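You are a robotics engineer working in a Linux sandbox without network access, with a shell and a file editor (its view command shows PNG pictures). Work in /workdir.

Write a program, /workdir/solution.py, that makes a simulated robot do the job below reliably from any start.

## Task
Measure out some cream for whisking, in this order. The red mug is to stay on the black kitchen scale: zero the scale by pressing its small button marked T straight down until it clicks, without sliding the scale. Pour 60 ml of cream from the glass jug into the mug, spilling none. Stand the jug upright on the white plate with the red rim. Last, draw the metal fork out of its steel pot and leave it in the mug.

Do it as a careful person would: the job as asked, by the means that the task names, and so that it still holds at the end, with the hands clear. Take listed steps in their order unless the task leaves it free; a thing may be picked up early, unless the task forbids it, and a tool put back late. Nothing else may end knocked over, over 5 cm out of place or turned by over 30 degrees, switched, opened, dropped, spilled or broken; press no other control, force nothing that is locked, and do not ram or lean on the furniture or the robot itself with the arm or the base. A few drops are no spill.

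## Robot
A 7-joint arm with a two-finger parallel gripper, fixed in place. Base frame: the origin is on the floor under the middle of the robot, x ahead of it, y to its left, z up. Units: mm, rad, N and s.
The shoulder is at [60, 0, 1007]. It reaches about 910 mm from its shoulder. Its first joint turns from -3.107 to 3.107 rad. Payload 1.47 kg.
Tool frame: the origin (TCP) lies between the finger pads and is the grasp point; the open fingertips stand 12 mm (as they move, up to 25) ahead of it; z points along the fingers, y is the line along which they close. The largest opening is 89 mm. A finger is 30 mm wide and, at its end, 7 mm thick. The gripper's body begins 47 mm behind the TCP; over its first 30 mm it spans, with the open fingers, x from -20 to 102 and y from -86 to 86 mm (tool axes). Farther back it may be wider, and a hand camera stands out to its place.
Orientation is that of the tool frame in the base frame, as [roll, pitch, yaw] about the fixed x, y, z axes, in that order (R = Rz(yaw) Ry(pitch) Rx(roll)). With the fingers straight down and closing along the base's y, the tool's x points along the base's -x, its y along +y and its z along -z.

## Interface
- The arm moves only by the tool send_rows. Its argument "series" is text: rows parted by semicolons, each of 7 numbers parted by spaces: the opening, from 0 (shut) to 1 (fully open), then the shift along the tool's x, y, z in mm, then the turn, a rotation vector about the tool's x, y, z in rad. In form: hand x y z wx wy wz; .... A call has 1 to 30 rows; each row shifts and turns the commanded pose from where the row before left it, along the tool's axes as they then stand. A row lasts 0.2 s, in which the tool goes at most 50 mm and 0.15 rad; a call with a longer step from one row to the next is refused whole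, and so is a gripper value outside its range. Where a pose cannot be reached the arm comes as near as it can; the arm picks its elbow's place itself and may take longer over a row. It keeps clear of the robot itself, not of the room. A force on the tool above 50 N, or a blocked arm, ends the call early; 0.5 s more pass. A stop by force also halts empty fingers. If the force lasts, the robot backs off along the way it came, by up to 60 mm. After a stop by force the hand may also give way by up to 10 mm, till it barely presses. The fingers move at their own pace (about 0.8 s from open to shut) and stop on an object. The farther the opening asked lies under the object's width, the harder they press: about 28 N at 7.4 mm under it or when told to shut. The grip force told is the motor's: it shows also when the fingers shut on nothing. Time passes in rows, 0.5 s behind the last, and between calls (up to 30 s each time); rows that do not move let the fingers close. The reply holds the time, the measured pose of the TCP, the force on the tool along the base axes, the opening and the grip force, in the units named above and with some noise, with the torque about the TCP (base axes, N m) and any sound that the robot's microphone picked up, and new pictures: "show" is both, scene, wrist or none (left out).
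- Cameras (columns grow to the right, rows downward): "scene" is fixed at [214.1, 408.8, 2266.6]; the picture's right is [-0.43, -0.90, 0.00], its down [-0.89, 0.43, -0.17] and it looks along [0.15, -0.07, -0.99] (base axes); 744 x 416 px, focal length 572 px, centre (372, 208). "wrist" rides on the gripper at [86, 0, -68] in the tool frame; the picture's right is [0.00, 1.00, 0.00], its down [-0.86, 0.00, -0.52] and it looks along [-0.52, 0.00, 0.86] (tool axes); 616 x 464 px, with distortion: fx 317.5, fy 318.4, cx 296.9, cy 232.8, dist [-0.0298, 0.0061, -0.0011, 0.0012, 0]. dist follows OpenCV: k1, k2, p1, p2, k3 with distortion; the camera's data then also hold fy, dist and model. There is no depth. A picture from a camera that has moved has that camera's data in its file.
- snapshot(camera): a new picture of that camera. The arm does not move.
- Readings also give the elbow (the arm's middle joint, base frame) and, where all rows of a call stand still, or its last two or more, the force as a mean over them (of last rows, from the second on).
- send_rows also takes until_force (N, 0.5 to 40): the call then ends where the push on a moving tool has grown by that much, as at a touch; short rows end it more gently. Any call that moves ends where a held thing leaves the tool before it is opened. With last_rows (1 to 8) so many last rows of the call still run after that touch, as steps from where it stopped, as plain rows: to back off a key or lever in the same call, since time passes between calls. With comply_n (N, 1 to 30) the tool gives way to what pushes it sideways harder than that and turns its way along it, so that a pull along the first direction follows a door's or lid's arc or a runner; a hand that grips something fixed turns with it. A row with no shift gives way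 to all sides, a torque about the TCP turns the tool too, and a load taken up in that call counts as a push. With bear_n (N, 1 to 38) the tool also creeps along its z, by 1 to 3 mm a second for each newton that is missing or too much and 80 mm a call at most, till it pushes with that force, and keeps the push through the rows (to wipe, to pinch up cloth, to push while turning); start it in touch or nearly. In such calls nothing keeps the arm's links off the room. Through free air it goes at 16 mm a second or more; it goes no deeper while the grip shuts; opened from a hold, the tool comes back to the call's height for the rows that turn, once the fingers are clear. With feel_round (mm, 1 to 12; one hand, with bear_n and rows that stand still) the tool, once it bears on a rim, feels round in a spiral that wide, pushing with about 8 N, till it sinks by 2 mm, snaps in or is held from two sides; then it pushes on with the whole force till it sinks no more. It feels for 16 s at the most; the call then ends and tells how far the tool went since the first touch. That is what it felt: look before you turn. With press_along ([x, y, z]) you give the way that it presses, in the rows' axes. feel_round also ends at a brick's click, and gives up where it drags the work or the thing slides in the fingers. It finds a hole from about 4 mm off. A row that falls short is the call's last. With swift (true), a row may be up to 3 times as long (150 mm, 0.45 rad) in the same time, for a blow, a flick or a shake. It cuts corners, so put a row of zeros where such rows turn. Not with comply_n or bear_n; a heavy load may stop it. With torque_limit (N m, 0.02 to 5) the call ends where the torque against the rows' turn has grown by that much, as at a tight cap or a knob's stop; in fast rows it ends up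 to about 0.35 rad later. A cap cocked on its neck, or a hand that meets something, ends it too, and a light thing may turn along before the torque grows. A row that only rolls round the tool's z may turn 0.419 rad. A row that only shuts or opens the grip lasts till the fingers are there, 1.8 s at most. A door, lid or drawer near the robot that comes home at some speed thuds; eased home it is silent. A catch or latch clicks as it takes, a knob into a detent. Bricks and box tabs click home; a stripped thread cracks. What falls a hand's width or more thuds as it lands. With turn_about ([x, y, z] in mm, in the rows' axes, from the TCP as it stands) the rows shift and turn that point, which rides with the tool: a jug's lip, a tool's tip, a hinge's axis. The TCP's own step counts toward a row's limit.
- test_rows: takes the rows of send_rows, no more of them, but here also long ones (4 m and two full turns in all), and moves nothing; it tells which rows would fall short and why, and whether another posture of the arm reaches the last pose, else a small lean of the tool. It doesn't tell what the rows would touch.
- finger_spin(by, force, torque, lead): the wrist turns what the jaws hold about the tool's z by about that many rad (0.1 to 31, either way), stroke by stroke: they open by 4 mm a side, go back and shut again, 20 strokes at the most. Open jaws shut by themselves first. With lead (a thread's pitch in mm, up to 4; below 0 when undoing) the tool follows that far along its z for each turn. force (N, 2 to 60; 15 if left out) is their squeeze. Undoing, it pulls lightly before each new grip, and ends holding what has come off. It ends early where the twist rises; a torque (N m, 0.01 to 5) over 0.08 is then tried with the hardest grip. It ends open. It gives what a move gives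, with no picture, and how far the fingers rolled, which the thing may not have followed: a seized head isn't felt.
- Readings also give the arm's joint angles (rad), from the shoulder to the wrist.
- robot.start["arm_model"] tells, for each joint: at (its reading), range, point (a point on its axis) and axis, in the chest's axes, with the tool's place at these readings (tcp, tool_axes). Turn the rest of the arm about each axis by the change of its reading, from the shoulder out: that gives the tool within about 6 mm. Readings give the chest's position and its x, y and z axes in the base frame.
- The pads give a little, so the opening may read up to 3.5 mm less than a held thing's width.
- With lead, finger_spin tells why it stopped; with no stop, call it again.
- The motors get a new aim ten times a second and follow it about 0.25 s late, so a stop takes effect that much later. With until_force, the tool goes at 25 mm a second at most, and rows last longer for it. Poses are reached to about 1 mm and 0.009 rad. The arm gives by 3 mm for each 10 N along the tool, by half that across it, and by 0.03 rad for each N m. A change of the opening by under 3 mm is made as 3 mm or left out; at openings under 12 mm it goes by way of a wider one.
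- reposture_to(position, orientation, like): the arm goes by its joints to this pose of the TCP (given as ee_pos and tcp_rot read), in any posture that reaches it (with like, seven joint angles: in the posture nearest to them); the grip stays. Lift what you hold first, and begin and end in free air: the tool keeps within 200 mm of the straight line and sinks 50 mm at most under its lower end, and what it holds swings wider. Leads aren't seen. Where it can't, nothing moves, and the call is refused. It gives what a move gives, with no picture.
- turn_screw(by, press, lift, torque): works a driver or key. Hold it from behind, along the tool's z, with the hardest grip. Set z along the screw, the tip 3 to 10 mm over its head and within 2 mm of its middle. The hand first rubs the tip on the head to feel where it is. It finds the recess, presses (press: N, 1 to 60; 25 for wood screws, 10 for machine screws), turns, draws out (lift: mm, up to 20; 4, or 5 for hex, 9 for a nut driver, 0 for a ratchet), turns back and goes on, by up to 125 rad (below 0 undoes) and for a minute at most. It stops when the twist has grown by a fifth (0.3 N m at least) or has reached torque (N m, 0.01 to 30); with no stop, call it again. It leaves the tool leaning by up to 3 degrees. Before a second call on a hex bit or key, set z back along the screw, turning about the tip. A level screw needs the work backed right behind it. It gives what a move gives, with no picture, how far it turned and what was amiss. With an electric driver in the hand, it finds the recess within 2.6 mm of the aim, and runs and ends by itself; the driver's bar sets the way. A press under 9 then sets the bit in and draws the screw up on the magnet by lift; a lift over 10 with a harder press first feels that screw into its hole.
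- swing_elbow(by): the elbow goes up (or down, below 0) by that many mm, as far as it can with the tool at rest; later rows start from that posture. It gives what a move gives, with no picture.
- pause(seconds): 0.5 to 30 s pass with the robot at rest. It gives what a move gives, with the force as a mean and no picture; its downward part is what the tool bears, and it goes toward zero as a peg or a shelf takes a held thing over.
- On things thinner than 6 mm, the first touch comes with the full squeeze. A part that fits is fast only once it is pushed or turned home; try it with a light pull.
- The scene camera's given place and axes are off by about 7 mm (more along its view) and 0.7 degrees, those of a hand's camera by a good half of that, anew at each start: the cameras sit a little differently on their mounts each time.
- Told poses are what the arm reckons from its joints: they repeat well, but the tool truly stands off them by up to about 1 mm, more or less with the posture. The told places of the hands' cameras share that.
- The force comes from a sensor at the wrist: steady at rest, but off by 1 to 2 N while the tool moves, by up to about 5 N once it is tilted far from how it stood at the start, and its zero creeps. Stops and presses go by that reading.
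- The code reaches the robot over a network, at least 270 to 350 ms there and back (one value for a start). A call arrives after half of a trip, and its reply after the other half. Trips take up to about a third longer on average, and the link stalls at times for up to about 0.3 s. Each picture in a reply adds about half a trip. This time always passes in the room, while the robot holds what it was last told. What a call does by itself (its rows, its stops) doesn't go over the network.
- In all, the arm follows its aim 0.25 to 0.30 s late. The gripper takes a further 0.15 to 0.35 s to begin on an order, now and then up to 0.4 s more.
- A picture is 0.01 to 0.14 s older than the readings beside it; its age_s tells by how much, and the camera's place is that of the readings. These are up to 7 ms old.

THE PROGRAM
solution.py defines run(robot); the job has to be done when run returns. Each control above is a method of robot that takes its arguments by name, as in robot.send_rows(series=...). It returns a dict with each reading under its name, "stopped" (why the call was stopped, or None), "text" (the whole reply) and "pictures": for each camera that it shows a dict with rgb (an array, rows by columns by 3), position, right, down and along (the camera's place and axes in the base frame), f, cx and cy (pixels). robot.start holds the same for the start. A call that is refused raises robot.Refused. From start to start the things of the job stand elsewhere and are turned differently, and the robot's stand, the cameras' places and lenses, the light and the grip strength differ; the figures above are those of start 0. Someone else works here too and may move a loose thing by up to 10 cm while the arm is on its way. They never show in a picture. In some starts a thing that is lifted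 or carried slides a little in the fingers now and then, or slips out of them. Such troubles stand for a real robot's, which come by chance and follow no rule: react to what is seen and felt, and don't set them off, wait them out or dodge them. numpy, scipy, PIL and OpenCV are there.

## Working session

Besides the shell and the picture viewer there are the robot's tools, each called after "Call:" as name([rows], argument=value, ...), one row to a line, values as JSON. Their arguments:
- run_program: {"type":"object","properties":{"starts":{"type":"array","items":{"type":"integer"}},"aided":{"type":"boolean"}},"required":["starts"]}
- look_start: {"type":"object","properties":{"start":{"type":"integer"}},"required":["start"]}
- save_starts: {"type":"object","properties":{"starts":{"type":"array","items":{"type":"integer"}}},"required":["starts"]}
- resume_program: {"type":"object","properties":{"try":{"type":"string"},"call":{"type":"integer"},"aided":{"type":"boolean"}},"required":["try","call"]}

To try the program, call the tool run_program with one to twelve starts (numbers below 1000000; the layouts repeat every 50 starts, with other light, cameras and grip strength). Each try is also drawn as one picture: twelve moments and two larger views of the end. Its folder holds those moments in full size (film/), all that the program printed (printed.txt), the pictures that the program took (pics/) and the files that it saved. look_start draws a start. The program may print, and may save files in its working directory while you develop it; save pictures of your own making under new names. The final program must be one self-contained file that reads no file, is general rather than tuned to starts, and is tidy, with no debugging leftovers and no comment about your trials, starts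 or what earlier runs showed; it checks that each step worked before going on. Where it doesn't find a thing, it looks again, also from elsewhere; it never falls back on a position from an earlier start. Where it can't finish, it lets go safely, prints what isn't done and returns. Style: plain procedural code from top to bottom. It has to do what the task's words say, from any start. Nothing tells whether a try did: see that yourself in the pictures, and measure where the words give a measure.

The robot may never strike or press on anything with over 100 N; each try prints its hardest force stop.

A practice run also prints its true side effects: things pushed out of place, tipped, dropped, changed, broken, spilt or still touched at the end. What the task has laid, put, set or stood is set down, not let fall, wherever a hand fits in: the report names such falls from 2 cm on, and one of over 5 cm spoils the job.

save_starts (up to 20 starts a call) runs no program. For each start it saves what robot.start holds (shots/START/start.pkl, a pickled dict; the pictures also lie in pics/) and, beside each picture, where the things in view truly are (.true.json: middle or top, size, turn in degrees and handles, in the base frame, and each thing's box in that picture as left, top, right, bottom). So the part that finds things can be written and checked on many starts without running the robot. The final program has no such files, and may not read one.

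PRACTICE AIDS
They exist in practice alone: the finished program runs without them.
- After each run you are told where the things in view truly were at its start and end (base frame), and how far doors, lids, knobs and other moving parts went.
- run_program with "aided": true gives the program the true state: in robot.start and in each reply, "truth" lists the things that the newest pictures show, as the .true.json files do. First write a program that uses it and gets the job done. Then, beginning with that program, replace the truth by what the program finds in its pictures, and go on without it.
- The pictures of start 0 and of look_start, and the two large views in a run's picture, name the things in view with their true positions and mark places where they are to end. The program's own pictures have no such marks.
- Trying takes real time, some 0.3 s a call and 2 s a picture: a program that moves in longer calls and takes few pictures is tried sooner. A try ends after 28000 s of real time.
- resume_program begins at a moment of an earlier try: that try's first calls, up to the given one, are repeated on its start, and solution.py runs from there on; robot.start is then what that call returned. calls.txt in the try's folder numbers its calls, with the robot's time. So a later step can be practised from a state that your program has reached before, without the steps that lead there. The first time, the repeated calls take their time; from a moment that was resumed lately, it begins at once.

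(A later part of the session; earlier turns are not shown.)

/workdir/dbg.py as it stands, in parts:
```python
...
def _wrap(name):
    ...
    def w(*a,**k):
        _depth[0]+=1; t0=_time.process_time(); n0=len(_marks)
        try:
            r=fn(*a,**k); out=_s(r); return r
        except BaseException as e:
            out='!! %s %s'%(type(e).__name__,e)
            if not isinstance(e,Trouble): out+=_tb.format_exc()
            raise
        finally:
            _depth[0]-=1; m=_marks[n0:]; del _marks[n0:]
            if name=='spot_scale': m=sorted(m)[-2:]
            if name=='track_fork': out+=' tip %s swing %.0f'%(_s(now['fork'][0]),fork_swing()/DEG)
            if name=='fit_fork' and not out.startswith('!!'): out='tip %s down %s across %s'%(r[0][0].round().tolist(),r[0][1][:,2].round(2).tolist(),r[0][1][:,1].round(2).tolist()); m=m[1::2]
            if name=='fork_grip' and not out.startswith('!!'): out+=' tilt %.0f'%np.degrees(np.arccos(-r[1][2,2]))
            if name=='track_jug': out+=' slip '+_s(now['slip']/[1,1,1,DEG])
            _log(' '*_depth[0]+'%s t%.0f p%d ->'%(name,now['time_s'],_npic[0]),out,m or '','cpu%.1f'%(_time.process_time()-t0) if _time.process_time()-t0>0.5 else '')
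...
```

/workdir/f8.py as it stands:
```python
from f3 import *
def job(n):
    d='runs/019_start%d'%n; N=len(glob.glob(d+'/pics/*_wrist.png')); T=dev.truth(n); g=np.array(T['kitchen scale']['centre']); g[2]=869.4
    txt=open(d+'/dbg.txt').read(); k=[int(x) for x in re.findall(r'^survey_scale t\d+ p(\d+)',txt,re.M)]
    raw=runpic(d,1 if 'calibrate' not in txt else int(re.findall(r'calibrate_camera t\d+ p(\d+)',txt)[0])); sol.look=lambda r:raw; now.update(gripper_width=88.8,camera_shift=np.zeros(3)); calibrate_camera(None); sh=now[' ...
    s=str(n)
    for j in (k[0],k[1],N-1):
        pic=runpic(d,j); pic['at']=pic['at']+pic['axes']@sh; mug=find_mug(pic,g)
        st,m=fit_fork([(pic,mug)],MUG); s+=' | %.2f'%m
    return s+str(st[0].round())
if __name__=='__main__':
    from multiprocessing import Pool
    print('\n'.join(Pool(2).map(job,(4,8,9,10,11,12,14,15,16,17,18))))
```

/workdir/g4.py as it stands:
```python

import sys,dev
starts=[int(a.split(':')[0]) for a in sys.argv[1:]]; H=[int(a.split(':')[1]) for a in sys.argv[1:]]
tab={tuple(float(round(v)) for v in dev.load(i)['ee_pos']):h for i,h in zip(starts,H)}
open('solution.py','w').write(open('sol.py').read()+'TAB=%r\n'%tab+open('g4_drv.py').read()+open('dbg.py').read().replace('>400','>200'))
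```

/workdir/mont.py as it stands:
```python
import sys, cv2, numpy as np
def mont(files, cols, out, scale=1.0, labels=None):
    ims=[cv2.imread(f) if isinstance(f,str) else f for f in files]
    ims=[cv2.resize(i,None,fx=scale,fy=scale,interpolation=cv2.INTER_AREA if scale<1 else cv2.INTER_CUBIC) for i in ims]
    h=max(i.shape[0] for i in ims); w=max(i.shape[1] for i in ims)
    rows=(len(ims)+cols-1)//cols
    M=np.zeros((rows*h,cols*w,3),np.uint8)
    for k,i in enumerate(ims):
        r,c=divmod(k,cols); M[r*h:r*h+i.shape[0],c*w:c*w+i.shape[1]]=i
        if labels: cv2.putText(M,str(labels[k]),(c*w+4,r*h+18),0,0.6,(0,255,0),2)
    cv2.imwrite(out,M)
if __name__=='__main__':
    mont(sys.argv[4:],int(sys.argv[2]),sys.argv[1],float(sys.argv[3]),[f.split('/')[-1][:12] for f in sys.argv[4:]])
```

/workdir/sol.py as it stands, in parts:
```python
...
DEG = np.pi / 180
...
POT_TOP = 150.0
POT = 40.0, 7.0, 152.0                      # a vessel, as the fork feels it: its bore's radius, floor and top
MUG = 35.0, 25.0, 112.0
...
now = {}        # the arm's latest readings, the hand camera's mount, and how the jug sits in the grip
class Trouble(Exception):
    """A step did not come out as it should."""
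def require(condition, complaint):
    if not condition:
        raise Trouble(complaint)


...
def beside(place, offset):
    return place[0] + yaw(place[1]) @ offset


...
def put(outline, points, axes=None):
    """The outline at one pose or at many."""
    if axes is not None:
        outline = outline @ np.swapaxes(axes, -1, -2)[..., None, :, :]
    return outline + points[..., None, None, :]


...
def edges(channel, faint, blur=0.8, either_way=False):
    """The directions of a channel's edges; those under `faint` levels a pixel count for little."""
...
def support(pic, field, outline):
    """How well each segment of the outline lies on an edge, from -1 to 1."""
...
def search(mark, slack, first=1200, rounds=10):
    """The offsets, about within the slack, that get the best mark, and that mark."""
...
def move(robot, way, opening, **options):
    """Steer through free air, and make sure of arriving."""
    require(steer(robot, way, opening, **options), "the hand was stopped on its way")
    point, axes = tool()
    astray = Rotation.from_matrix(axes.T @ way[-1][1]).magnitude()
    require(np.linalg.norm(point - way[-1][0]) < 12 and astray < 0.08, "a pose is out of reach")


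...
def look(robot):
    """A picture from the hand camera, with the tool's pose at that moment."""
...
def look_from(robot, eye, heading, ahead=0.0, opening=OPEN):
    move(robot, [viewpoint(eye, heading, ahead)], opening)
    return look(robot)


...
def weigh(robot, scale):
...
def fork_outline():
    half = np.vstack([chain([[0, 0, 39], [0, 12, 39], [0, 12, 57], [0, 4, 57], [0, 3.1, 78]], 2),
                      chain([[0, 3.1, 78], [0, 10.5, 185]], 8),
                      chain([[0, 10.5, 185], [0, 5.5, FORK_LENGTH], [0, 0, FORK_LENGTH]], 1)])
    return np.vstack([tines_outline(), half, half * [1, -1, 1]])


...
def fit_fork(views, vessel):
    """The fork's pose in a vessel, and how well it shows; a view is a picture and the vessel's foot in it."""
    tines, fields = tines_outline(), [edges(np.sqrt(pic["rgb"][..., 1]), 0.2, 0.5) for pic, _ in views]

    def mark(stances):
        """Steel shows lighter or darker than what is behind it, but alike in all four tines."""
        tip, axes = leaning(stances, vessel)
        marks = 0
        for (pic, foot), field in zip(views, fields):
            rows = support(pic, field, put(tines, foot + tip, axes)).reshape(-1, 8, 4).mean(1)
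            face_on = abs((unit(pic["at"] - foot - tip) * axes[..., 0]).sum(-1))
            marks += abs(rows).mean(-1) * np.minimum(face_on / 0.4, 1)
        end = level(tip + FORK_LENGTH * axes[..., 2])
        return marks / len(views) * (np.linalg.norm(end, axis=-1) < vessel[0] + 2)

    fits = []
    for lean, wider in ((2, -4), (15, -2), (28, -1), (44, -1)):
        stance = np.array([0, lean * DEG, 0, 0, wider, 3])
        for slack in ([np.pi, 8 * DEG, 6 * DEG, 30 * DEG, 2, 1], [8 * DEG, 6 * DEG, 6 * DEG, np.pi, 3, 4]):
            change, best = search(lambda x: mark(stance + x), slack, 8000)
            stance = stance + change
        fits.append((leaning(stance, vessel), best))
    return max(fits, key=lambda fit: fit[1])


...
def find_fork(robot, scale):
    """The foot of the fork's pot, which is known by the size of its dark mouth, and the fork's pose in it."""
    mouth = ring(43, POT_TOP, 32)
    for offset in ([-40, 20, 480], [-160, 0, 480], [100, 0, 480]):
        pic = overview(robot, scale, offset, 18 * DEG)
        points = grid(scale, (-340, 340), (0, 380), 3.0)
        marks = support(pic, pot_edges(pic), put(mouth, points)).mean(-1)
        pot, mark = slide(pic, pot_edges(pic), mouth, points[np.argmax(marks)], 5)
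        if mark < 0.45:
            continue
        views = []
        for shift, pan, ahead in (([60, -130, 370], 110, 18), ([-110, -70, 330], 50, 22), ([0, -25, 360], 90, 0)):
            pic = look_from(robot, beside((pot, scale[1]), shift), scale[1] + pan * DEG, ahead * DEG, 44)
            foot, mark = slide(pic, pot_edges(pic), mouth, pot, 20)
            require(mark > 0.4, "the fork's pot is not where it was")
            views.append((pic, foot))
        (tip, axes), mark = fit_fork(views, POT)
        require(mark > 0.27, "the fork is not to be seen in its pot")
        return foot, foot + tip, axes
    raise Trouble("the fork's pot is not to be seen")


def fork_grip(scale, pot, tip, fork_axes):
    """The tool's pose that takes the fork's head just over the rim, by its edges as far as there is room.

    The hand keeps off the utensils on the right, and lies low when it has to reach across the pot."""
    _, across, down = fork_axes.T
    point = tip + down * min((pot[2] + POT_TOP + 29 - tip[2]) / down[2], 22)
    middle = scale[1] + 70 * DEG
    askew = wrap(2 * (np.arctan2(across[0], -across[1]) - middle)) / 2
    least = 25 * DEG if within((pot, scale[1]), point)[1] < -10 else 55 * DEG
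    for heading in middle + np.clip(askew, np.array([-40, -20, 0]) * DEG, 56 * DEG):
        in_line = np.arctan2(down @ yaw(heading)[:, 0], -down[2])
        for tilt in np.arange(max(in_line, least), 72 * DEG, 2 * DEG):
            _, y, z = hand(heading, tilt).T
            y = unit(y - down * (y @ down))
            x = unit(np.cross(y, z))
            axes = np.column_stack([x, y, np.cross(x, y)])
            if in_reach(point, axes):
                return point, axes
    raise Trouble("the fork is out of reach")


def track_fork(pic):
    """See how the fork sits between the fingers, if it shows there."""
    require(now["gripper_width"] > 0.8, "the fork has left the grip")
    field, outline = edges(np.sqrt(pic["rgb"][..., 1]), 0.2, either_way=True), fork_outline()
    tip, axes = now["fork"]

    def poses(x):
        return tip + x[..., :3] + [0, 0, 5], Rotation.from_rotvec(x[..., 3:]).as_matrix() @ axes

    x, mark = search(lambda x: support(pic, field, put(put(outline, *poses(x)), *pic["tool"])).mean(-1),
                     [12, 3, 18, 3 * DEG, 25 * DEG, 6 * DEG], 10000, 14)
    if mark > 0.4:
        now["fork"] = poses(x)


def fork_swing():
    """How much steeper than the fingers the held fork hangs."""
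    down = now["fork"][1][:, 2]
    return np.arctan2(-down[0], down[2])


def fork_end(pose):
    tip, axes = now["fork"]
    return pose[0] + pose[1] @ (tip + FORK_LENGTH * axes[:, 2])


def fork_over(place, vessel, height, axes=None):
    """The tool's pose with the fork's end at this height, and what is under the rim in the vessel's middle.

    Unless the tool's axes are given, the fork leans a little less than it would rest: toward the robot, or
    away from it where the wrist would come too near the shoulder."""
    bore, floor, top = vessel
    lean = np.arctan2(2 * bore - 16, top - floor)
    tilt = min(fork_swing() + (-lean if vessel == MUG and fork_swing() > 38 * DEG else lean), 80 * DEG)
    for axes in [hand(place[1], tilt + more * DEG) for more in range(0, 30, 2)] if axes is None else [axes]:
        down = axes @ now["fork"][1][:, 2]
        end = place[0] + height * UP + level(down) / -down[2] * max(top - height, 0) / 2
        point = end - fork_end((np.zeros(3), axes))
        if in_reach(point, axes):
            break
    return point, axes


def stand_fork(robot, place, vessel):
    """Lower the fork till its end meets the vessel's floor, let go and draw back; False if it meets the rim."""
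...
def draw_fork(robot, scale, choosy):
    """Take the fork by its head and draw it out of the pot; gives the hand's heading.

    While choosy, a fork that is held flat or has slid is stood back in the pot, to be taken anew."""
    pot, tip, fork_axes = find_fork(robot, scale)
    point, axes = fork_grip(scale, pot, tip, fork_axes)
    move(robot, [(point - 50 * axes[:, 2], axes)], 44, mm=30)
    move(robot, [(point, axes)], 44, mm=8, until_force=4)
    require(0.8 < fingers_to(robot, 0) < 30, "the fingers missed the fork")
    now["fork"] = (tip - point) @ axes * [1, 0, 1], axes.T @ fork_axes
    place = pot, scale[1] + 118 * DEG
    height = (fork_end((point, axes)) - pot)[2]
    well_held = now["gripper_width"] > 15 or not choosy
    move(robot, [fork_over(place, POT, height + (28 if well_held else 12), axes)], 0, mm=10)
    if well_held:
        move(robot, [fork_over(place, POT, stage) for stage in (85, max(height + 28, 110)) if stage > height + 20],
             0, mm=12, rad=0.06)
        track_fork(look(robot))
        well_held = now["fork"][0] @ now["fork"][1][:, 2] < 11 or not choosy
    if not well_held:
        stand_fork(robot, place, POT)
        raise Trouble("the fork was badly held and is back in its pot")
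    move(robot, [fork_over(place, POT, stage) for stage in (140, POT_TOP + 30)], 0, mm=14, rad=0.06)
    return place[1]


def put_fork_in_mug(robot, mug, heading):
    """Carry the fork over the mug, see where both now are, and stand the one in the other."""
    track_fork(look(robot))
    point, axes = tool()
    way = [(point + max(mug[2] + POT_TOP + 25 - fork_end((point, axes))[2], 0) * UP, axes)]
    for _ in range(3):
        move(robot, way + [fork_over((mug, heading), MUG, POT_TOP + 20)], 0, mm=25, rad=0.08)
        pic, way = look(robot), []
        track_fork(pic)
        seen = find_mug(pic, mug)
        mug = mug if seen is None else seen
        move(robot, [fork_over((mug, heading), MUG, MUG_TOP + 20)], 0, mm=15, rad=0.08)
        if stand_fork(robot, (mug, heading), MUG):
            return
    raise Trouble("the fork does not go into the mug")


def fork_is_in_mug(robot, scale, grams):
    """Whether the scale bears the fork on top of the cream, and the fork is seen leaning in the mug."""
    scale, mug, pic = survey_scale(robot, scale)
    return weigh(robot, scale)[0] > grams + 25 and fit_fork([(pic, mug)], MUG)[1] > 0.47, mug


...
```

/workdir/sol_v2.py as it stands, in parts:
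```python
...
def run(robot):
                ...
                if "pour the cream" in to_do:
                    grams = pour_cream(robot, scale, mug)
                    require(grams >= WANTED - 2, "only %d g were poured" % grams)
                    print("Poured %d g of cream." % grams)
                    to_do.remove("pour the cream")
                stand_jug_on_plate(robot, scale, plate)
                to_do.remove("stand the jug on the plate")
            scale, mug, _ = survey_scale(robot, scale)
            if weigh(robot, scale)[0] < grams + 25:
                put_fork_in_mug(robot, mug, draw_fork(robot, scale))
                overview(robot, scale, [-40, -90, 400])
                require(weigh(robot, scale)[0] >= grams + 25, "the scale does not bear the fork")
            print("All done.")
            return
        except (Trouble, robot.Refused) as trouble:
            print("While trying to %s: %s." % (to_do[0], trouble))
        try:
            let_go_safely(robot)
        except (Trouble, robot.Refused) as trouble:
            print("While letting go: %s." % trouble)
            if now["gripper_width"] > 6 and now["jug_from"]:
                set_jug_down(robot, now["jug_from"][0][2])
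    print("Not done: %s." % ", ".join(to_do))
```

```bash
cd /workdir; for s in 2 33 19 34 37 39; do echo "=== $s"; grep -v "spot_scale\|read_display\|find_mug\|calibrate\|find_scale\|survey\|find_fork\|let_go" runs/023_start$s/dbg.txt | cut -c1-170 | head -24; done
```

```text
=== 2
  fit_fork t26 p9 -> tip [-9.0, -57.0, 182.0] down [0.09, 0.48, -0.87] across [-1.0, 0.08, -0.05] [0.41, 0.4, 0.47, 0.19] cpu2.6
 fork_grip t26 p9 -> ([506.9, 533.4, 1048.4],M) tilt 29  
 # call 23 [497.0, 524.6, 1123.2] [-0.1, 0.1, 0.3]  stopped in row 5: the held thing left the tool; the commanded pose is 
draw_fork t40 p9 -> !! Trouble the hand was stopped on its way  cpu4.1
  fit_fork t61 p13 -> tip [-10.0, -43.0, 208.0] down [0.03, 0.12, -0.99] across [0.98, -0.19, 0.01] [0.63, 0.64, 0.5, 0.22] cpu2.8
 fork_grip t61 p13 -> ([506.4, 547.9, 1056.0],M) tilt 25  
 track_fork t76 p14 -> None tip [7.5, 0.6, -17.2] swing 24 [0.72] cpu1.2
 # call 42 [497.7, 520.3, 1205.3] [-0.2, 0.2, 0.1] thud 
draw_fork t82 p14 -> !! Trouble DROPPED at 175  cpu5.6
  fit_fork t102 p18 -> tip [11.0, 55.0, 183.0] down [-0.08, -0.49, -0.87] across [-0.99, 0.17, -0.01] [0.59, 0.67, 0.69, 0.53] cpu2.9
 fork_grip t102 p18 -> ([526.8, 641.5, 1048.4],M) tilt 55  
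 # call 58 [522.3, 625.4, 1118.1] [-0.4, 0.1, 0.3]  stopped in row 5: the held thing left the tool; the commanded pose is 
draw_fork t118 p18 -> !! Trouble the hand was stopped on its way  cpu4.5
  fit_fork t140 p22 -> tip [9.0, 44.0, 202.0] down [0.0, -0.08, -1.0] across [0.89, -0.46, 0.04] [0.6, 0.62, 0.61, 0.2] cpu2.9
 fork_grip t140 p22 -> ([525.2, 630.4, 1049.5],M) tilt 55  
 track_fork t156 p23 -> None tip [-12.8, -1.7, 28.0] swing 45 [0.64] cpu0.5
draw_fork t159 p23 -> 7.562  cpu4.9
 track_fork t159 p24 -> None tip [-10.3, 3.0, 42.0] swing 42 [0.61] 
 track_fork t164 p25 -> None tip [-33.5, 0.3, 54.2] swing 45 [0.48] cpu0.9
 stand_fork t182 p25 -> True  
put_fork_in_mug t182 p25 -> None  cpu1.5
 fit_fork t190 p28 -> tip [23.0, 75.0, 187.0] down [-0.22, -0.47, -0.85] across [0.72, -0.67, 0.18] [0.85, 0.8, 0.85, 0.84] cpu1.3
fork_is_in_mug t190 p28 -> (True,[408.7, 354.5, 869.8])  cpu2.2
=== 33
  fit_fork t28 p9 -> tip [-9.0, -56.0, 181.0] down [0.09, 0.48, -0.87] across [0.99, -0.11, 0.04] [0.34, 0.46, 0.49, 0.21] cpu3.3
 fork_grip t28 p9 -> ([471.7, 566.7, 1046.7],M) tilt 29  
draw_fork t44 p9 -> !! Trouble DROPPED at 60  cpu5.4
  fit_fork t64 p13 -> tip [44.0, 36.0, 184.0] down [-0.39, -0.31, -0.87] across [-0.65, 0.76, 0.02] [0.6, 0.86, 0.86, 0.87] cpu2.9
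 fork_grip t64 p13 -> ([522.7, 656.1, 1046.7],M) tilt 55  
 # call 40 [461.7, 641.0, 1147.1] [-0.2, -2.2, -14.0]  stopped in row 16: the arm was blocked (hand on something outside); th
draw_fork t81 p13 -> !! Trouble the hand was stopped on its way  cpu4.8
 # call 41 [453.4, 644.5, 1146.8] [-2.1, -2.1, -11.7]  stopped in row 3: the force on the tool changed by as much as was aske
  fit_fork t102 p17 -> tip [5.0, -53.0, 182.0] down [-0.06, 0.47, -0.88] across [-1.0, -0.07, 0.03] [0.39, 0.47, 0.45, 0.19] cpu2.8
 fork_grip t102 p17 -> ([473.2, 578.9, 1046.7],M) tilt 28  
 track_fork t117 p18 -> None tip [-4.3, 0.8, -3.2] swing -0 [0.71] 
draw_fork t120 p18 -> 7.558  cpu4.6
 track_fork t120 p19 -> None tip [-0.4, 0.8, 0.5] swing 6 [0.69] cpu1.0
 track_fork t125 p20 -> None tip [0.9, 0.3, -9.0] swing 1 [0.69] cpu0.8
  # call 65 [354.7, 317.9, 1055.3] [-0.8, 0.3, 0.3]  stopped in row 14: the force on the tool changed by as much as was ask
  # call 66 [354.9, 317.1, 1054.7] [-0.8, -0.1, 0.5]  stopped in row 4: the force on the tool changed by as much as was aske
 stand_fork t142 p20 -> True  
put_fork_in_mug t142 p20 -> None  cpu2.0
 fit_fork t151 p23 -> tip [-28.0, -81.0, 205.0] down [0.17, 0.42, -0.89] across [-0.86, 0.51, 0.07] [0.42, 0.83, 0.83, 0.82] cpu1.0
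fork_is_in_mug t151 p23 -> (True,[374.3, 387.3, 867.8])  cpu2.1
=== 19
  fit_fork t24 p9 -> tip [-9.0, -54.0, 181.0] down [0.09, 0.48, -0.87] across [0.99, -0.12, 0.03] [0.43, 0.43, 0.46, 0.18] cpu3.6
 fork_grip t24 p9 -> ([471.3, 571.1, 1048.2],M) tilt 29  
draw_fork t41 p9 -> !! Trouble DROPPED at 85  cpu5.2
  fit_fork t59 p13 -> tip [11.0, 54.0, 181.0] down [-0.11, -0.45, -0.89] across [0.98, -0.17, -0.04] [0.61, 0.68, 0.67, 0.19] cpu3.2
 fork_grip t59 p13 -> ([491.3, 675.7, 1048.2],M) tilt 55  
 # call 40 [488.2, 649.7, 1124.6] [0.0, -0.3, 0.4]  stopped in row 5: the held thing left the tool; the commanded pose is 
draw_fork t74 p13 -> !! Trouble the hand was stopped on its way  cpu5.6
  fit_fork t93 p17 -> tip [-10.0, -56.0, 184.0] down [0.06, 0.46, -0.89] across [0.99, -0.13, -0.0] [0.45, 0.47, 0.46, 0.4] cpu2.7
 fork_grip t93 p17 -> ([471.1, 569.9, 1048.2],M) tilt 27  
 track_fork t107 p18 -> None tip [1.9, 0.2, 6.7] swing 8 [0.73] cpu1.2
draw_fork t111 p18 -> 7.557  cpu5.9
 track_fork t111 p19 -> None tip [0.9, 0.3, 8.5] swing 8 [0.65] cpu1.0
 track_fork t116 p20 -> None tip [4.0, -0.2, 9.8] swing 13 [0.69] cpu1.2
  # call 64 [350.2, 307.2, 1063.7] [-0.2, -0.5, 0.5]  stopped in row 16: the force on the tool changed by as much as was ask
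 stand_fork t132 p20 -> True  
put_fork_in_mug t132 p20 -> None  cpu2.4
 fit_fork t140 p23 -> tip [-27.0, -87.0, 181.0] down [0.21, 0.61, -0.76] across [0.95, -0.31, 0.02] [0.26, 0.89, 0.91, 0.93] cpu1.0
fork_is_in_mug t140 p23 -> (True,[374.1, 389.3, 869.7])  cpu2.1
=== 34
  fit_fork t27 p9 -> tip [-9.0, -54.0, 179.0] down [0.08, 0.48, -0.88] across [0.99, -0.12, 0.02] [0.42, 0.45, 0.5, 0.38] cpu2.8
 fork_grip t27 p9 -> ([506.5, 605.6, 1047.5],M) tilt 31  
draw_fork t42 p9 -> !! Trouble DROPPED at 70  cpu4.8
  fit_fork t60 p13 -> tip [-14.0, -43.0, 204.0] down [-0.14, 0.23, -0.96] across [0.6, 0.79, 0.1] [0.35, 0.32, 0.2, 0.2] cpu2.6
 fork_grip t60 p13 -> ([498.3, 620.8, 1051.6],M) tilt 34  
  # call 41 [502.4, 618.6, 1052.9] [-0.2, -0.3, 0.9]  stopped in row 4: the force on the tool changed by as much as was aske
  # call 42 [503.4, 618.4, 1052.8] [0.2, 0.3, 1.0]  stopped in row 4: the force on the tool changed by as much as was aske
 stand_fork t85 p13 -> True  
draw_fork t85 p13 -> !! Trouble the fork was badly held and is back in its pot  cpu3.2
  # SHORT 53 [391.2, 694.4, 1088.4] elbow: [118.2, 274.8, 1106.1] | out of reach, approached as far as the arm can: row 9 (row 9: the arm is stretched; short by 5.0 mm an
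  fit_fork t104 p17 -> tip [-8.0, -32.0, 207.0] down [-0.09, 0.05, -0.99] across [-0.56, -0.83, 0.01] [0.38, 0.26, 0.2, 0.24] cpu2.6
 fork_grip t104 p17 -> ([508.7, 638.0, 1054.1],M) tilt 51  
 # call 60 [523.1, 656.4, 1074.3] [-0.1, 0.3, -0.7]  stopped in row 5: the held thing left the tool; the commanded pose is 
 # SHORT 60 [523.1, 656.4, 1074.3] elbow: [181.1, 258.9, 1091.0] | out of reach, approached as far as the arm can: row 4 (row 4: the arm is stretched; short by 3.0 mm and
draw_fork t116 p17 -> !! Trouble the hand was stopped on its way  cpu4.0
 # call 61 [522.7, 655.8, 1073.6] [0.4, -0.1, 0.8]  stopped in row 3: the force on the tool changed by as much as was aske
  # SHORT 64 [483.8, 650.9, 1132.4] elbow: [162.0, 257.1, 1117.1] | out of reach, approached as far as the arm can: row 1 (row 1: the arm is stretched; short by 17.0 mm a
  # SHORT 70 [394.5, 693.6, 1090.6] elbow: [110.0, 273.9, 1113.0] | out of reach, approached as far as the arm can: row 9 (row 9: the arm is stretched; short by 5.0 mm an
  fit_fork t138 p21 -> tip [-27.0, -30.0, 202.0] down [0.11, 0.15, -0.98] across [0.98, 0.13, 0.13] [0.5, 0.41, 0.48, 0.2] cpu2.8
 fork_grip t138 p21 -> ([494.4, 642.1, 1048.5],M) tilt 33  
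 track_fork t152 p22 -> None tip [8.6, 0.1, -8.1] swing 25 [0.56] cpu0.9
draw_fork t156 p22 -> 7.555  cpu5.2
 track_fork t156 p23 -> None tip [12.8, 0.4, -11.3] swing 26 [0.58] cpu1.0
 track_fork t161 p24 -> None tip [12.8, 0.4, -11.3] swing 26 [0.37] cpu0.6
=== 37
  fit_fork t27 p9 -> tip [-10.0, -56.0, 181.0] down [0.1, 0.48, -0.87] across [0.99, -0.14, 0.03] [0.45, 0.45, 0.48, 0.2] cpu3.0
 fork_grip t27 p9 -> ([507.7, 602.2, 1048.7],M) tilt 31  
draw_fork t43 p9 -> !! Trouble DROPPED at 95  cpu4.6
  fit_fork t62 p13 -> tip [49.0, -17.0, 191.0] down [-0.32, 0.07, -0.95] across [0.37, 0.93, -0.05] [0.45, 0.47, 0.45, 0.42] cpu3.2
 fork_grip t62 p13 -> ([561.5, 640.7, 1048.7],M) tilt 63  
 track_fork t82 p14 -> None tip [-5.6, 1.2, 5.0] swing 79 [0.51] cpu1.1
draw_fork t86 p14 -> 7.540  cpu6.4
 track_fork t86 p15 -> None tip [-3.6, 1.3, 4.0] swing 78 [0.48] cpu1.0
 track_fork t90 p16 -> None tip [5.6, 2.3, -7.9] swing 77 [0.42] cpu0.9
  # call 48 [424.5, 499.7, 1053.3] [0.6, 0.5, 0.0]  stopped in row 15: the force on the tool changed by as much as was ask
 stand_fork t106 p16 -> True  
put_fork_in_mug t106 p16 -> None  cpu2.1
 fit_fork t115 p19 -> tip [-75.0, 40.0, 200.0] down [0.48, -0.23, -0.85] across [-0.68, -0.7, -0.2] [0.33, 0.29, 0.35, 0.31] cpu1.1
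fork_is_in_mug t115 p19 -> (False,[411.5, 422.4, 869.3])  cpu1.7
  fit_fork t132 p23 -> tip [75.0, -49.0, 215.0] down [-0.57, 0.35, -0.74] across [-0.5, -0.86, -0.02] [0.18, 0.2, 0.18, 0.2] cpu2.9
draw_fork t132 p23 -> !! Trouble the fork is not to be seen in its pot  cpu3.4
  fit_fork t153 p27 -> tip [36.0, -33.0, 202.0] down [-0.16, 0.08, -0.98] across [0.1, 0.99, 0.06] [0.23, 0.21, 0.21, 0.2] cpu3.1
draw_fork t153 p27 -> !! Trouble the fork is not to be seen in its pot  cpu4.7
  fit_fork t175 p31 -> tip [37.0, -29.0, 203.0] down [-0.18, 0.05, -0.98] across [0.26, 0.97, 0.01] [0.2, 0.2, 0.2, 0.2] cpu2.6
draw_fork t175 p31 -> !! Trouble the fork is not to be seen in its pot  cpu3.9
=== 39
  fit_fork t26 p9 -> tip [-10.0, -56.0, 182.0] down [0.1, 0.48, -0.87] across [0.99, -0.11, 0.05] [0.37, 0.41, 0.46, 0.18] cpu2.8
 fork_grip t26 p9 -> ([470.6, 498.5, 1048.0],M) tilt 29  
 track_fork t40 p10 -> None tip [0.7, 0.2, 2.4] swing -0 [0.71] cpu1.2
draw_fork t45 p10 -> !! Trouble DROPPED at 130  cpu5.1
  fit_fork t65 p14 -> tip [-46.0, 27.0, 188.0] down [0.35, -0.18, -0.92] across [-0.52, -0.85, -0.04] [0.43, 0.49, 0.49, 0.47] cpu2.7
 fork_grip t65 p14 -> ([437.9, 578.4, 1048.0],M) tilt 71  
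 track_fork t86 p15 -> None tip [11.9, -0.2, 20.4] swing 39 [0.62] cpu1.2
draw_fork t90 p15 -> 7.552  cpu5.4
 track_fork t90 p16 -> None tip [12.6, 4.9, 33.2] swing 35 [0.62] cpu1.8
 track_fork t96 p17 -> None tip [2.2, 1.7, 52.2] swing 37 [0.7] cpu0.8
  # call 50 [317.3, 207.4, 1066.5] [0.1, -0.4, 0.9]  stopped in row 21: the force on the tool changed by as much as was ask
  # call 51 [317.4, 207.4, 1066.5] [-0.4, -0.3, 0.2] thud, thud 
 stand_fork t113 p17 -> True  
put_fork_in_mug t113 p17 -> None  cpu2.8
fork_is_in_mug t124 p20 -> (False,[374.5, 318.6, 869.7])  cpu0.7
  fit_fork t139 p24 -> tip [35.0, -30.0, 206.0] down [-0.2, 0.03, -0.98] across [-0.0, 1.0, 0.03] [0.15, 0.2, 0.19, 0.19] cpu2.8
draw_fork t139 p24 -> !! Trouble the fork is not to be seen in its pot  cpu3.3
  fit_fork t160 p28 -> tip [-78.0, 77.0, 214.0] down [0.55, -0.52, -0.66] across [0.82, 0.47, 0.32] [0.17, 0.19, 0.18, 0.2] cpu3.0
draw_fork t160 p28 -> !! Trouble the fork is not to be seen in its pot  cpu4.1
  fit_fork t181 p32 -> tip [33.0, -33.0, 208.0] down [-0.17, 0.06, -0.98] across [0.04, 1.0, 0.05] [0.22, 0.2, 0.18, 0.2] cpu2.7
draw_fork t181 p32 -> !! Trouble the fork is not to be seen in its pot  cpu4.0
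```

```bash
cd /workdir; sed -n '/^3[6-9] \|^4[01] /p' runs/023_start33/calls_dbg.txt | cut -c1-260; python - <<'E'
import glob
from mont import mont
fs=[];lb=[]
for d,ns in (('runs/023_start39',(14,15,16,17)),('runs/023_start2',(22,23,24,25)),('runs/023_start37',(14,16,19)),('runs/023_start34',(27,))):
    F=sorted(glob.glob(d+'/pics/*_wrist.png'))
    for n in ns: fs.append(F[n]); lb.append(d[-2:]+' p%d'%n)
mont(fs,4,'tmp/m.png',0.8,lb)
E
```

```text
36 send_rows 69.4 [492.1, 629.0, 1075.1] [-0.9, 0.6, 0.1] [-0.02, -0.03, -0.09] 43.6 0.2 [ 1.1  0.5 -0.1  1.5 -0.7  0.3  0.9] [153.1, 156.1, 1243.1] None None
37 send_rows 72.5 [522.9, 656.2, 1047.1] [-0.9, 0.2, 0.3] [-0.02, -0.03, -0.06] 43.6 0.0 [ 1.   0.7 -0.1  1.3 -0.6  0.3  0.8] [178.9, 183.9, 1209.3] None None
38 send_rows 74.8 [522.3, 656.7, 1047.2] [-1.0, 0.2, 0.0] [0.03, -0.06, -0.04] 23.6 22.8 [ 1.   0.6 -0.1  1.3 -0.6  0.3  0.8] [178.1, 184.1, 1209.0] None None
39 send_rows 76.3 [529.3, 659.8, 1072.4] [-0.6, 0.5, -2.6] [-0.03, -0.02, -0.06] 23.6 23.2 [ 1.   0.7 -0.   1.2 -0.6  0.4  0.8] [183.1, 184.2, 1205.9] None None
40 send_rows 81.2 [461.7, 641.0, 1147.1] [-0.2, -2.2, -14.0] [1.18, -0.57, 0.05] 23.6 23.2 [ 0.3  0.7  0.7  1.6 -0.9 -0.4  0.3] [254.6, 99.9, 1209.0] None stopped in row 16: the arm was blocked (hand on something outside); the commanded pose is now the measure
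41 send_rows 82.6 [453.4, 644.5, 1146.8] [-2.1, -2.1, -11.7] [0.89, -0.38, -0.13] 23.6 22.8 [ 0.3  0.7  0.7  1.6 -0.8 -0.5  0.3] [251.9, 104.1, 1210.1] None stopped in row 3: the force on the tool changed by as much as was asked; the commanded pose now lies on
```

View /workdir/tmp/m.png

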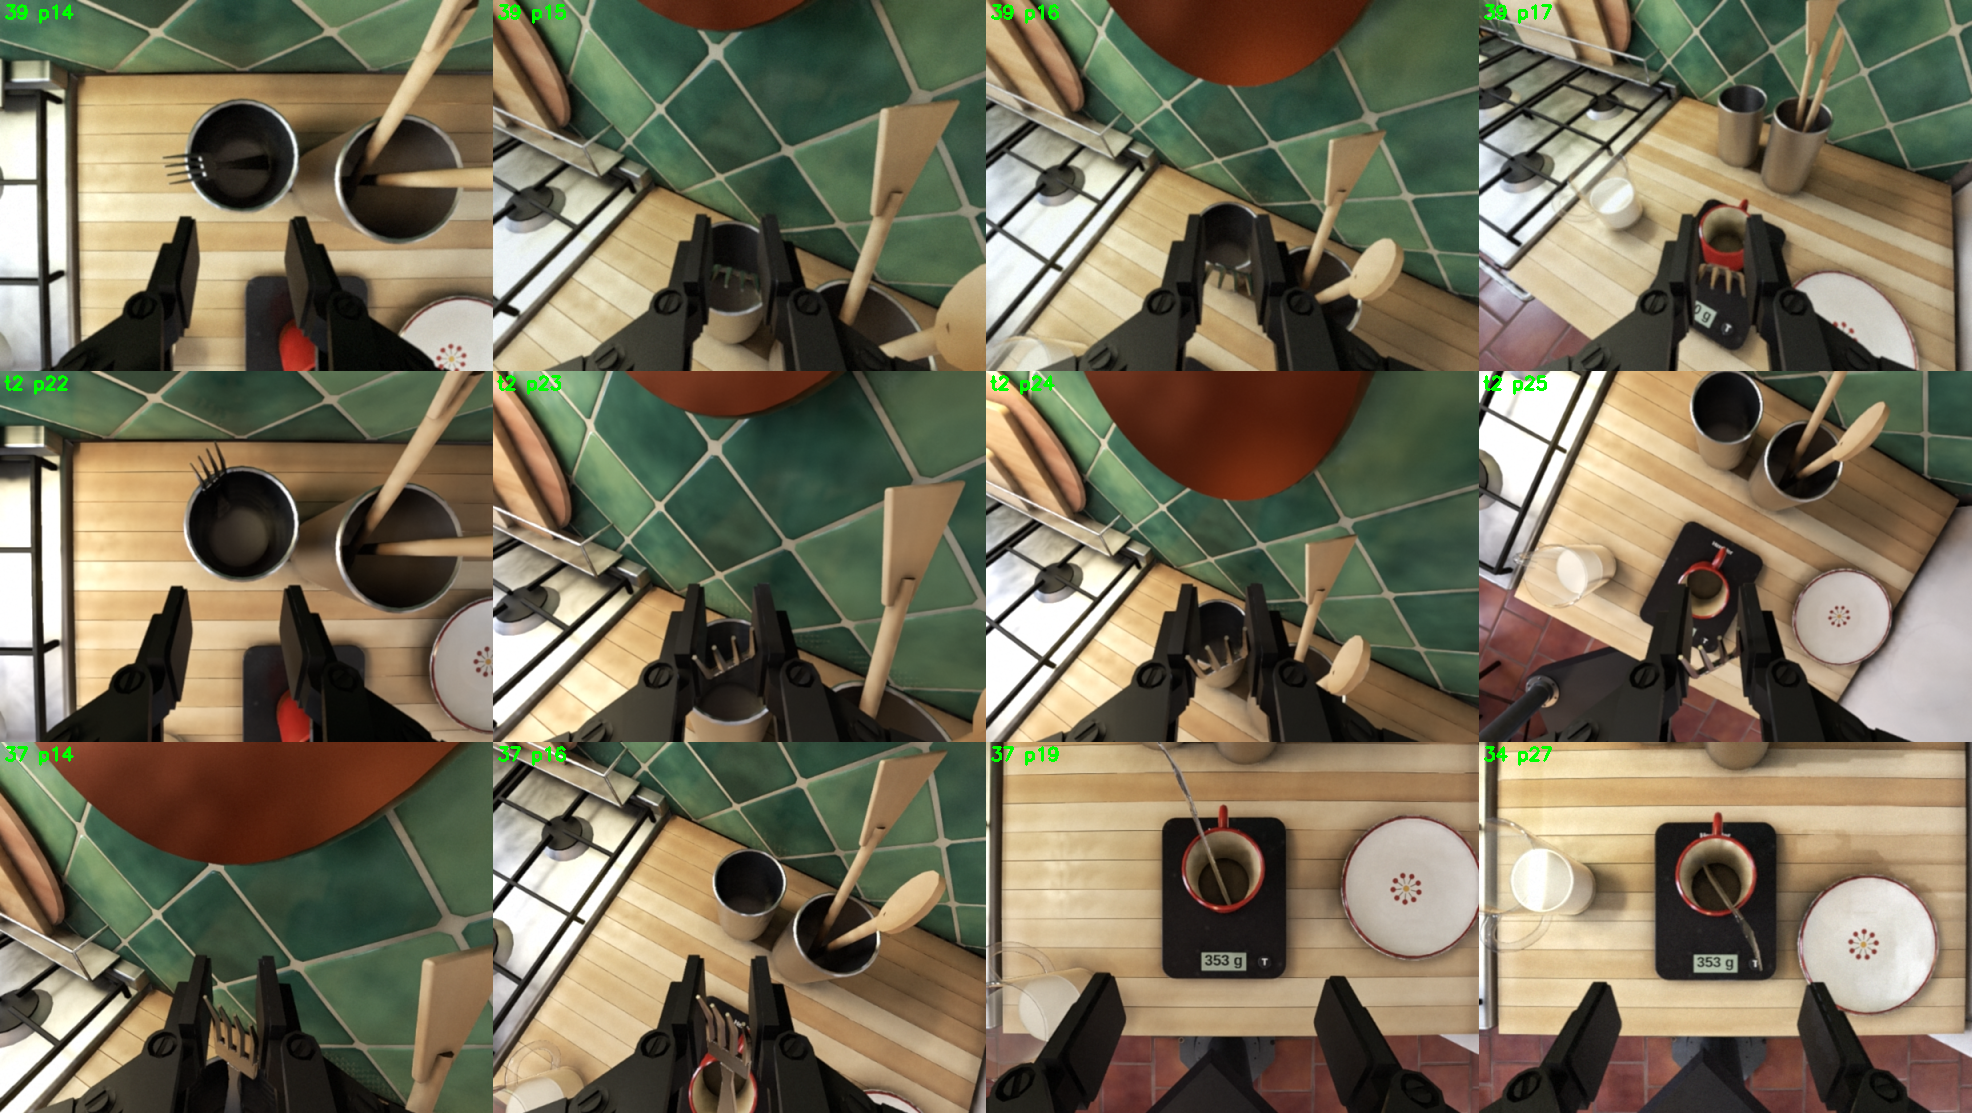

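```bash
cd /workdir; ls runs/023_start33/film; sed -n '40,42p' runs/023_start33/calls.txt | cut -c1-900
```

```text
00_0s.png
01_13s.png
02_28s.png
03_39s.png
04_53s.png
05_69s.png
06_81s.png
07_92s.png
08_108s.png
09_125s.png
10_140s.png
11_152s.png
40 81.2 s send_rows
41 82.6 s send_rows
42 85.3 s send_rows
```

View /workdir/runs/023_start33/film.png

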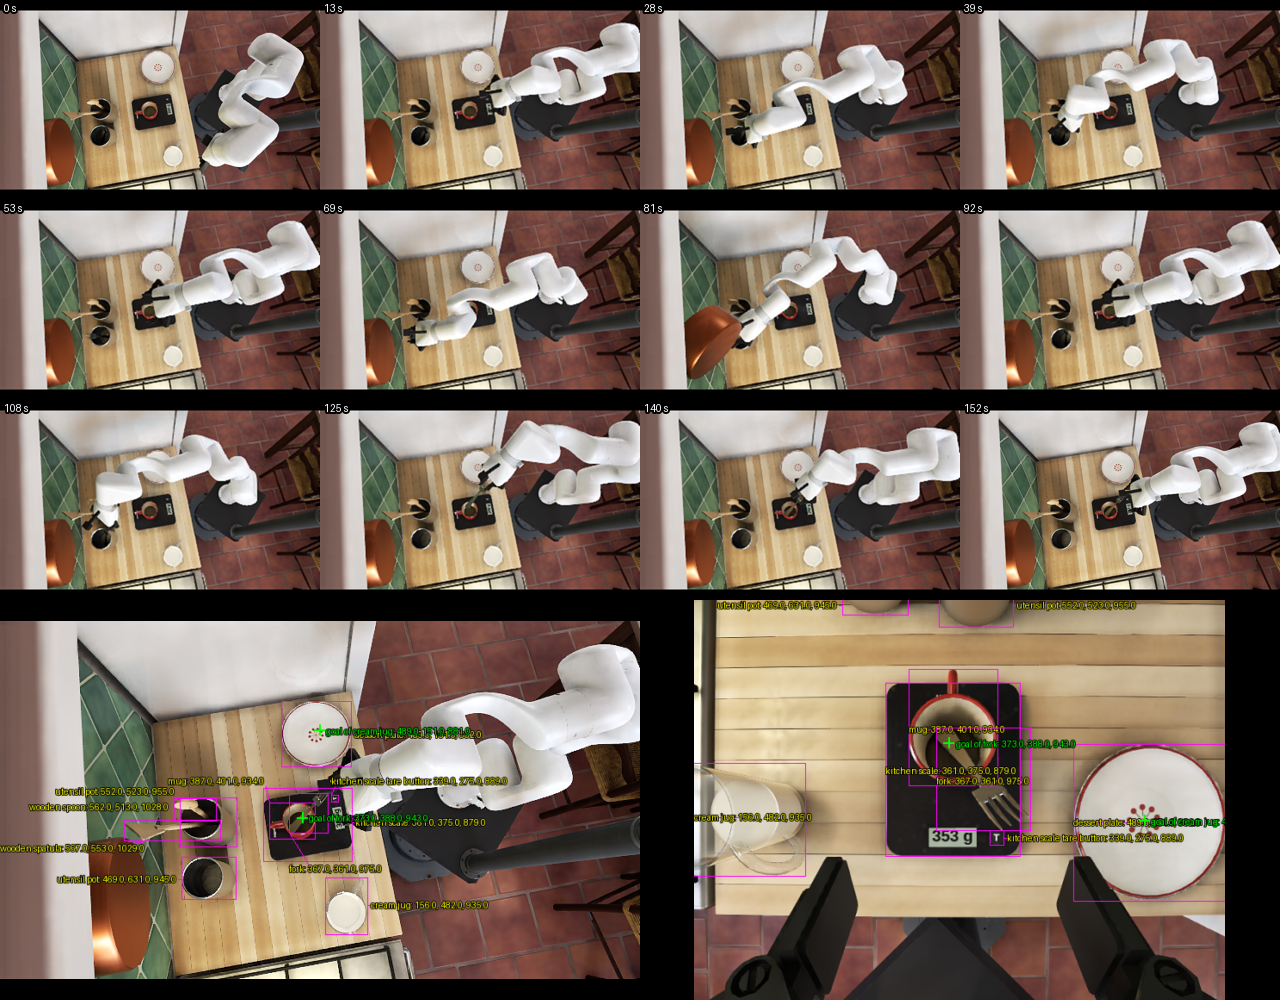

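```bash
cd /workdir; python - <<'E'
s=open('sol.py').read()
def rep(a,b):
    global s
    assert s.count(a)==1,(a,s.count(a)); s=s.replace(a,b)
rep('''    for lean, wider in ((2, -4), (15, -2), (28, -1), (44, -1)):
        stance = np.array([0, lean * DEG, 0, 0, wider, 3])''','''    for lean, twist, wider in ((2, 0, -4), (15, 0, -2), (28, 0, -1), (44, 0, -1), (26, 90, -11)):
        stance = np.array([0, lean * DEG, 0, twist * DEG, wider, 3])''')
rep("([-110, -70, 330], 50, 22)","([-110, -70, 330], 70, 20)")
rep("else 55 * DEG\n","else 60 * DEG\n")
a=s.index('def track_fork(pic):'); b=s.index('def fork_end(pose):')
s=s[:a]+'''def fork_swing(axes):
    """How much steeper than the fingers a fork with these axes hangs."""
    return np.arctan2(-axes[..., 0, 2], axes[..., 2, 2])


def track_fork(pic):
    """See how the fork sits between the fingers, unless it hangs so steeply that the camera looks along it."""
    require(now["gripper_width"] > 0.8, "the fork has left the grip")
    field, outline = edges(np.sqrt(pic["rgb"][..., 1]), 0.2, either_way=True), fork_outline()
    tip, axes = now["fork"]

    def poses(x):
        return tip + x[..., :3] + [0, 0, 5], Rotation.from_rotvec(x[..., 3:]).as_matrix() @ axes

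    def mark(x):
        fork = poses(x)
        return support(pic, field, put(put(outline, *fork), *pic["tool"])).mean(-1) * (fork_swing(fork[1]) < 32 * DEG)

    if fork_swing(axes) < 28 * DEG:
        change, best = search(mark, [12, 3, 18, 3 * DEG, 25 * DEG, 6 * DEG], 10000, 14)
        if best > 0.45:
            now["fork"] = poses(change)


'''+s[b:]
rep('''    lean = np.arctan2(2 * bore - 16, top - floor)
    tilt = min(fork_swing() + (-lean if vessel == MUG and fork_swing() > 38 * DEG else lean), 80 * DEG)
''','''    lean, swing = np.arctan2(2 * bore - 16, top - floor), fork_swing(now["fork"][1])
    tilt = swing - lean if vessel == MUG and swing > 38 * DEG else min(swing + lean, 86 * DEG)
''')
a=s.index('    place = pot, scale[1] + 118 * DEG'); b=s.index('def put_fork_in_mug')
s=s[:a]+'''
    # The fork is first brought to lean toward the robot, so that the hand rises clear of what hangs on the wall.
    place = pot, scale[1] + 118 * DEG
    height = (fork_end((point, axes)) - pot)[2]
    turn = Rotation.from_matrix(axes.T @ fork_over(place, POT, height)[1]).as_rotvec()
    move(robot, [fork_over(place, POT, height + 24 * share, axes @ Rotation.from_rotvec(turn * share).as_matrix())
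                 for share in (0.25, 0.5, 0.75, 1)], 0, mm=10, rad=0.06)
    near = beside(place, [-12, 0, 0]), place[1]
    well_held = now["gripper_width"] > 15 or not choosy
    if well_held:
        move(robot, [fork_over(near, POT, max(height + 24, 110))], 0, mm=12, rad=0.06)
        track_fork(look(robot))
        well_held = now["fork"][0] @ now["fork"][1][:, 2] < 11 or not choosy
    if not well_held:
        stand_fork(robot, place, POT)
        raise Trouble("the fork was badly held and is back in its pot")
    move(robot, [fork_over(near, POT, stage) for stage in (140, POT_TOP + 30)], 0, mm=14, rad=0.06)
    return place[1]


'''+s[b:]
rep('''    return weigh(robot, scale)[0] > grams + 25 and fit_fork([(pic, mug)], MUG)[1] > 0.47, mug
''','''    if weigh(robot, scale)[0] < grams + 25:
        return False, mug
    if fit_fork([(pic, mug)], MUG)[1] > 0.47:
        return True, mug
    pic = look_from(robot, beside((mug, scale[1]), [-150, -70, 370]), scale[1] + 70 * DEG, 15 * DEG)
    return fit_fork([(pic, mug)], MUG)[1] > 0.47, mug
''')
open('sol.py','w').write(s)
d=open('dbg.py').read()
d=d.replace("fork_swing()/DEG","fork_swing(now['fork'][1])/DEG")
open('dbg.py','w').write(d)
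E
OMP_NUM_THREADS=1 python f8.py;  python g4.py 32:1075 33:60 34:70 35:1095 36:85 37:95 38:110 39:130 3:80 19:1085 1:1100 2:0 ; python -c "import solution"
```

```text
4 | 0.36 | 0.32 | 0.92[ 40. -72. 188.]
8 | 0.35 | 0.37 | 0.60[-17. -86. 182.]
9 | 0.31 | 0.37 | 0.61[-21. -80. 194.]
10 | 0.34 | 0.34 | 0.67[-20. -83. 188.]
11 | 0.38 | 0.36 | 0.64[-25. -78. 200.]
12 | 0.37 | 0.38 | 0.71[-17. -87. 189.]
14 | 0.33 | 0.36 | 0.65[-24. -77. 201.]
15 | 0.37 | 0.37 | 0.59[-71. -39. 199.]
16 | 0.34 | 0.35 | 0.63[-21. -81. 190.]
17 | 0.35 | 0.32 | 0.65[-18. -85. 184.]
18 | 0.36 | 0.30 | 0.72[-25. -79. 199.]
```

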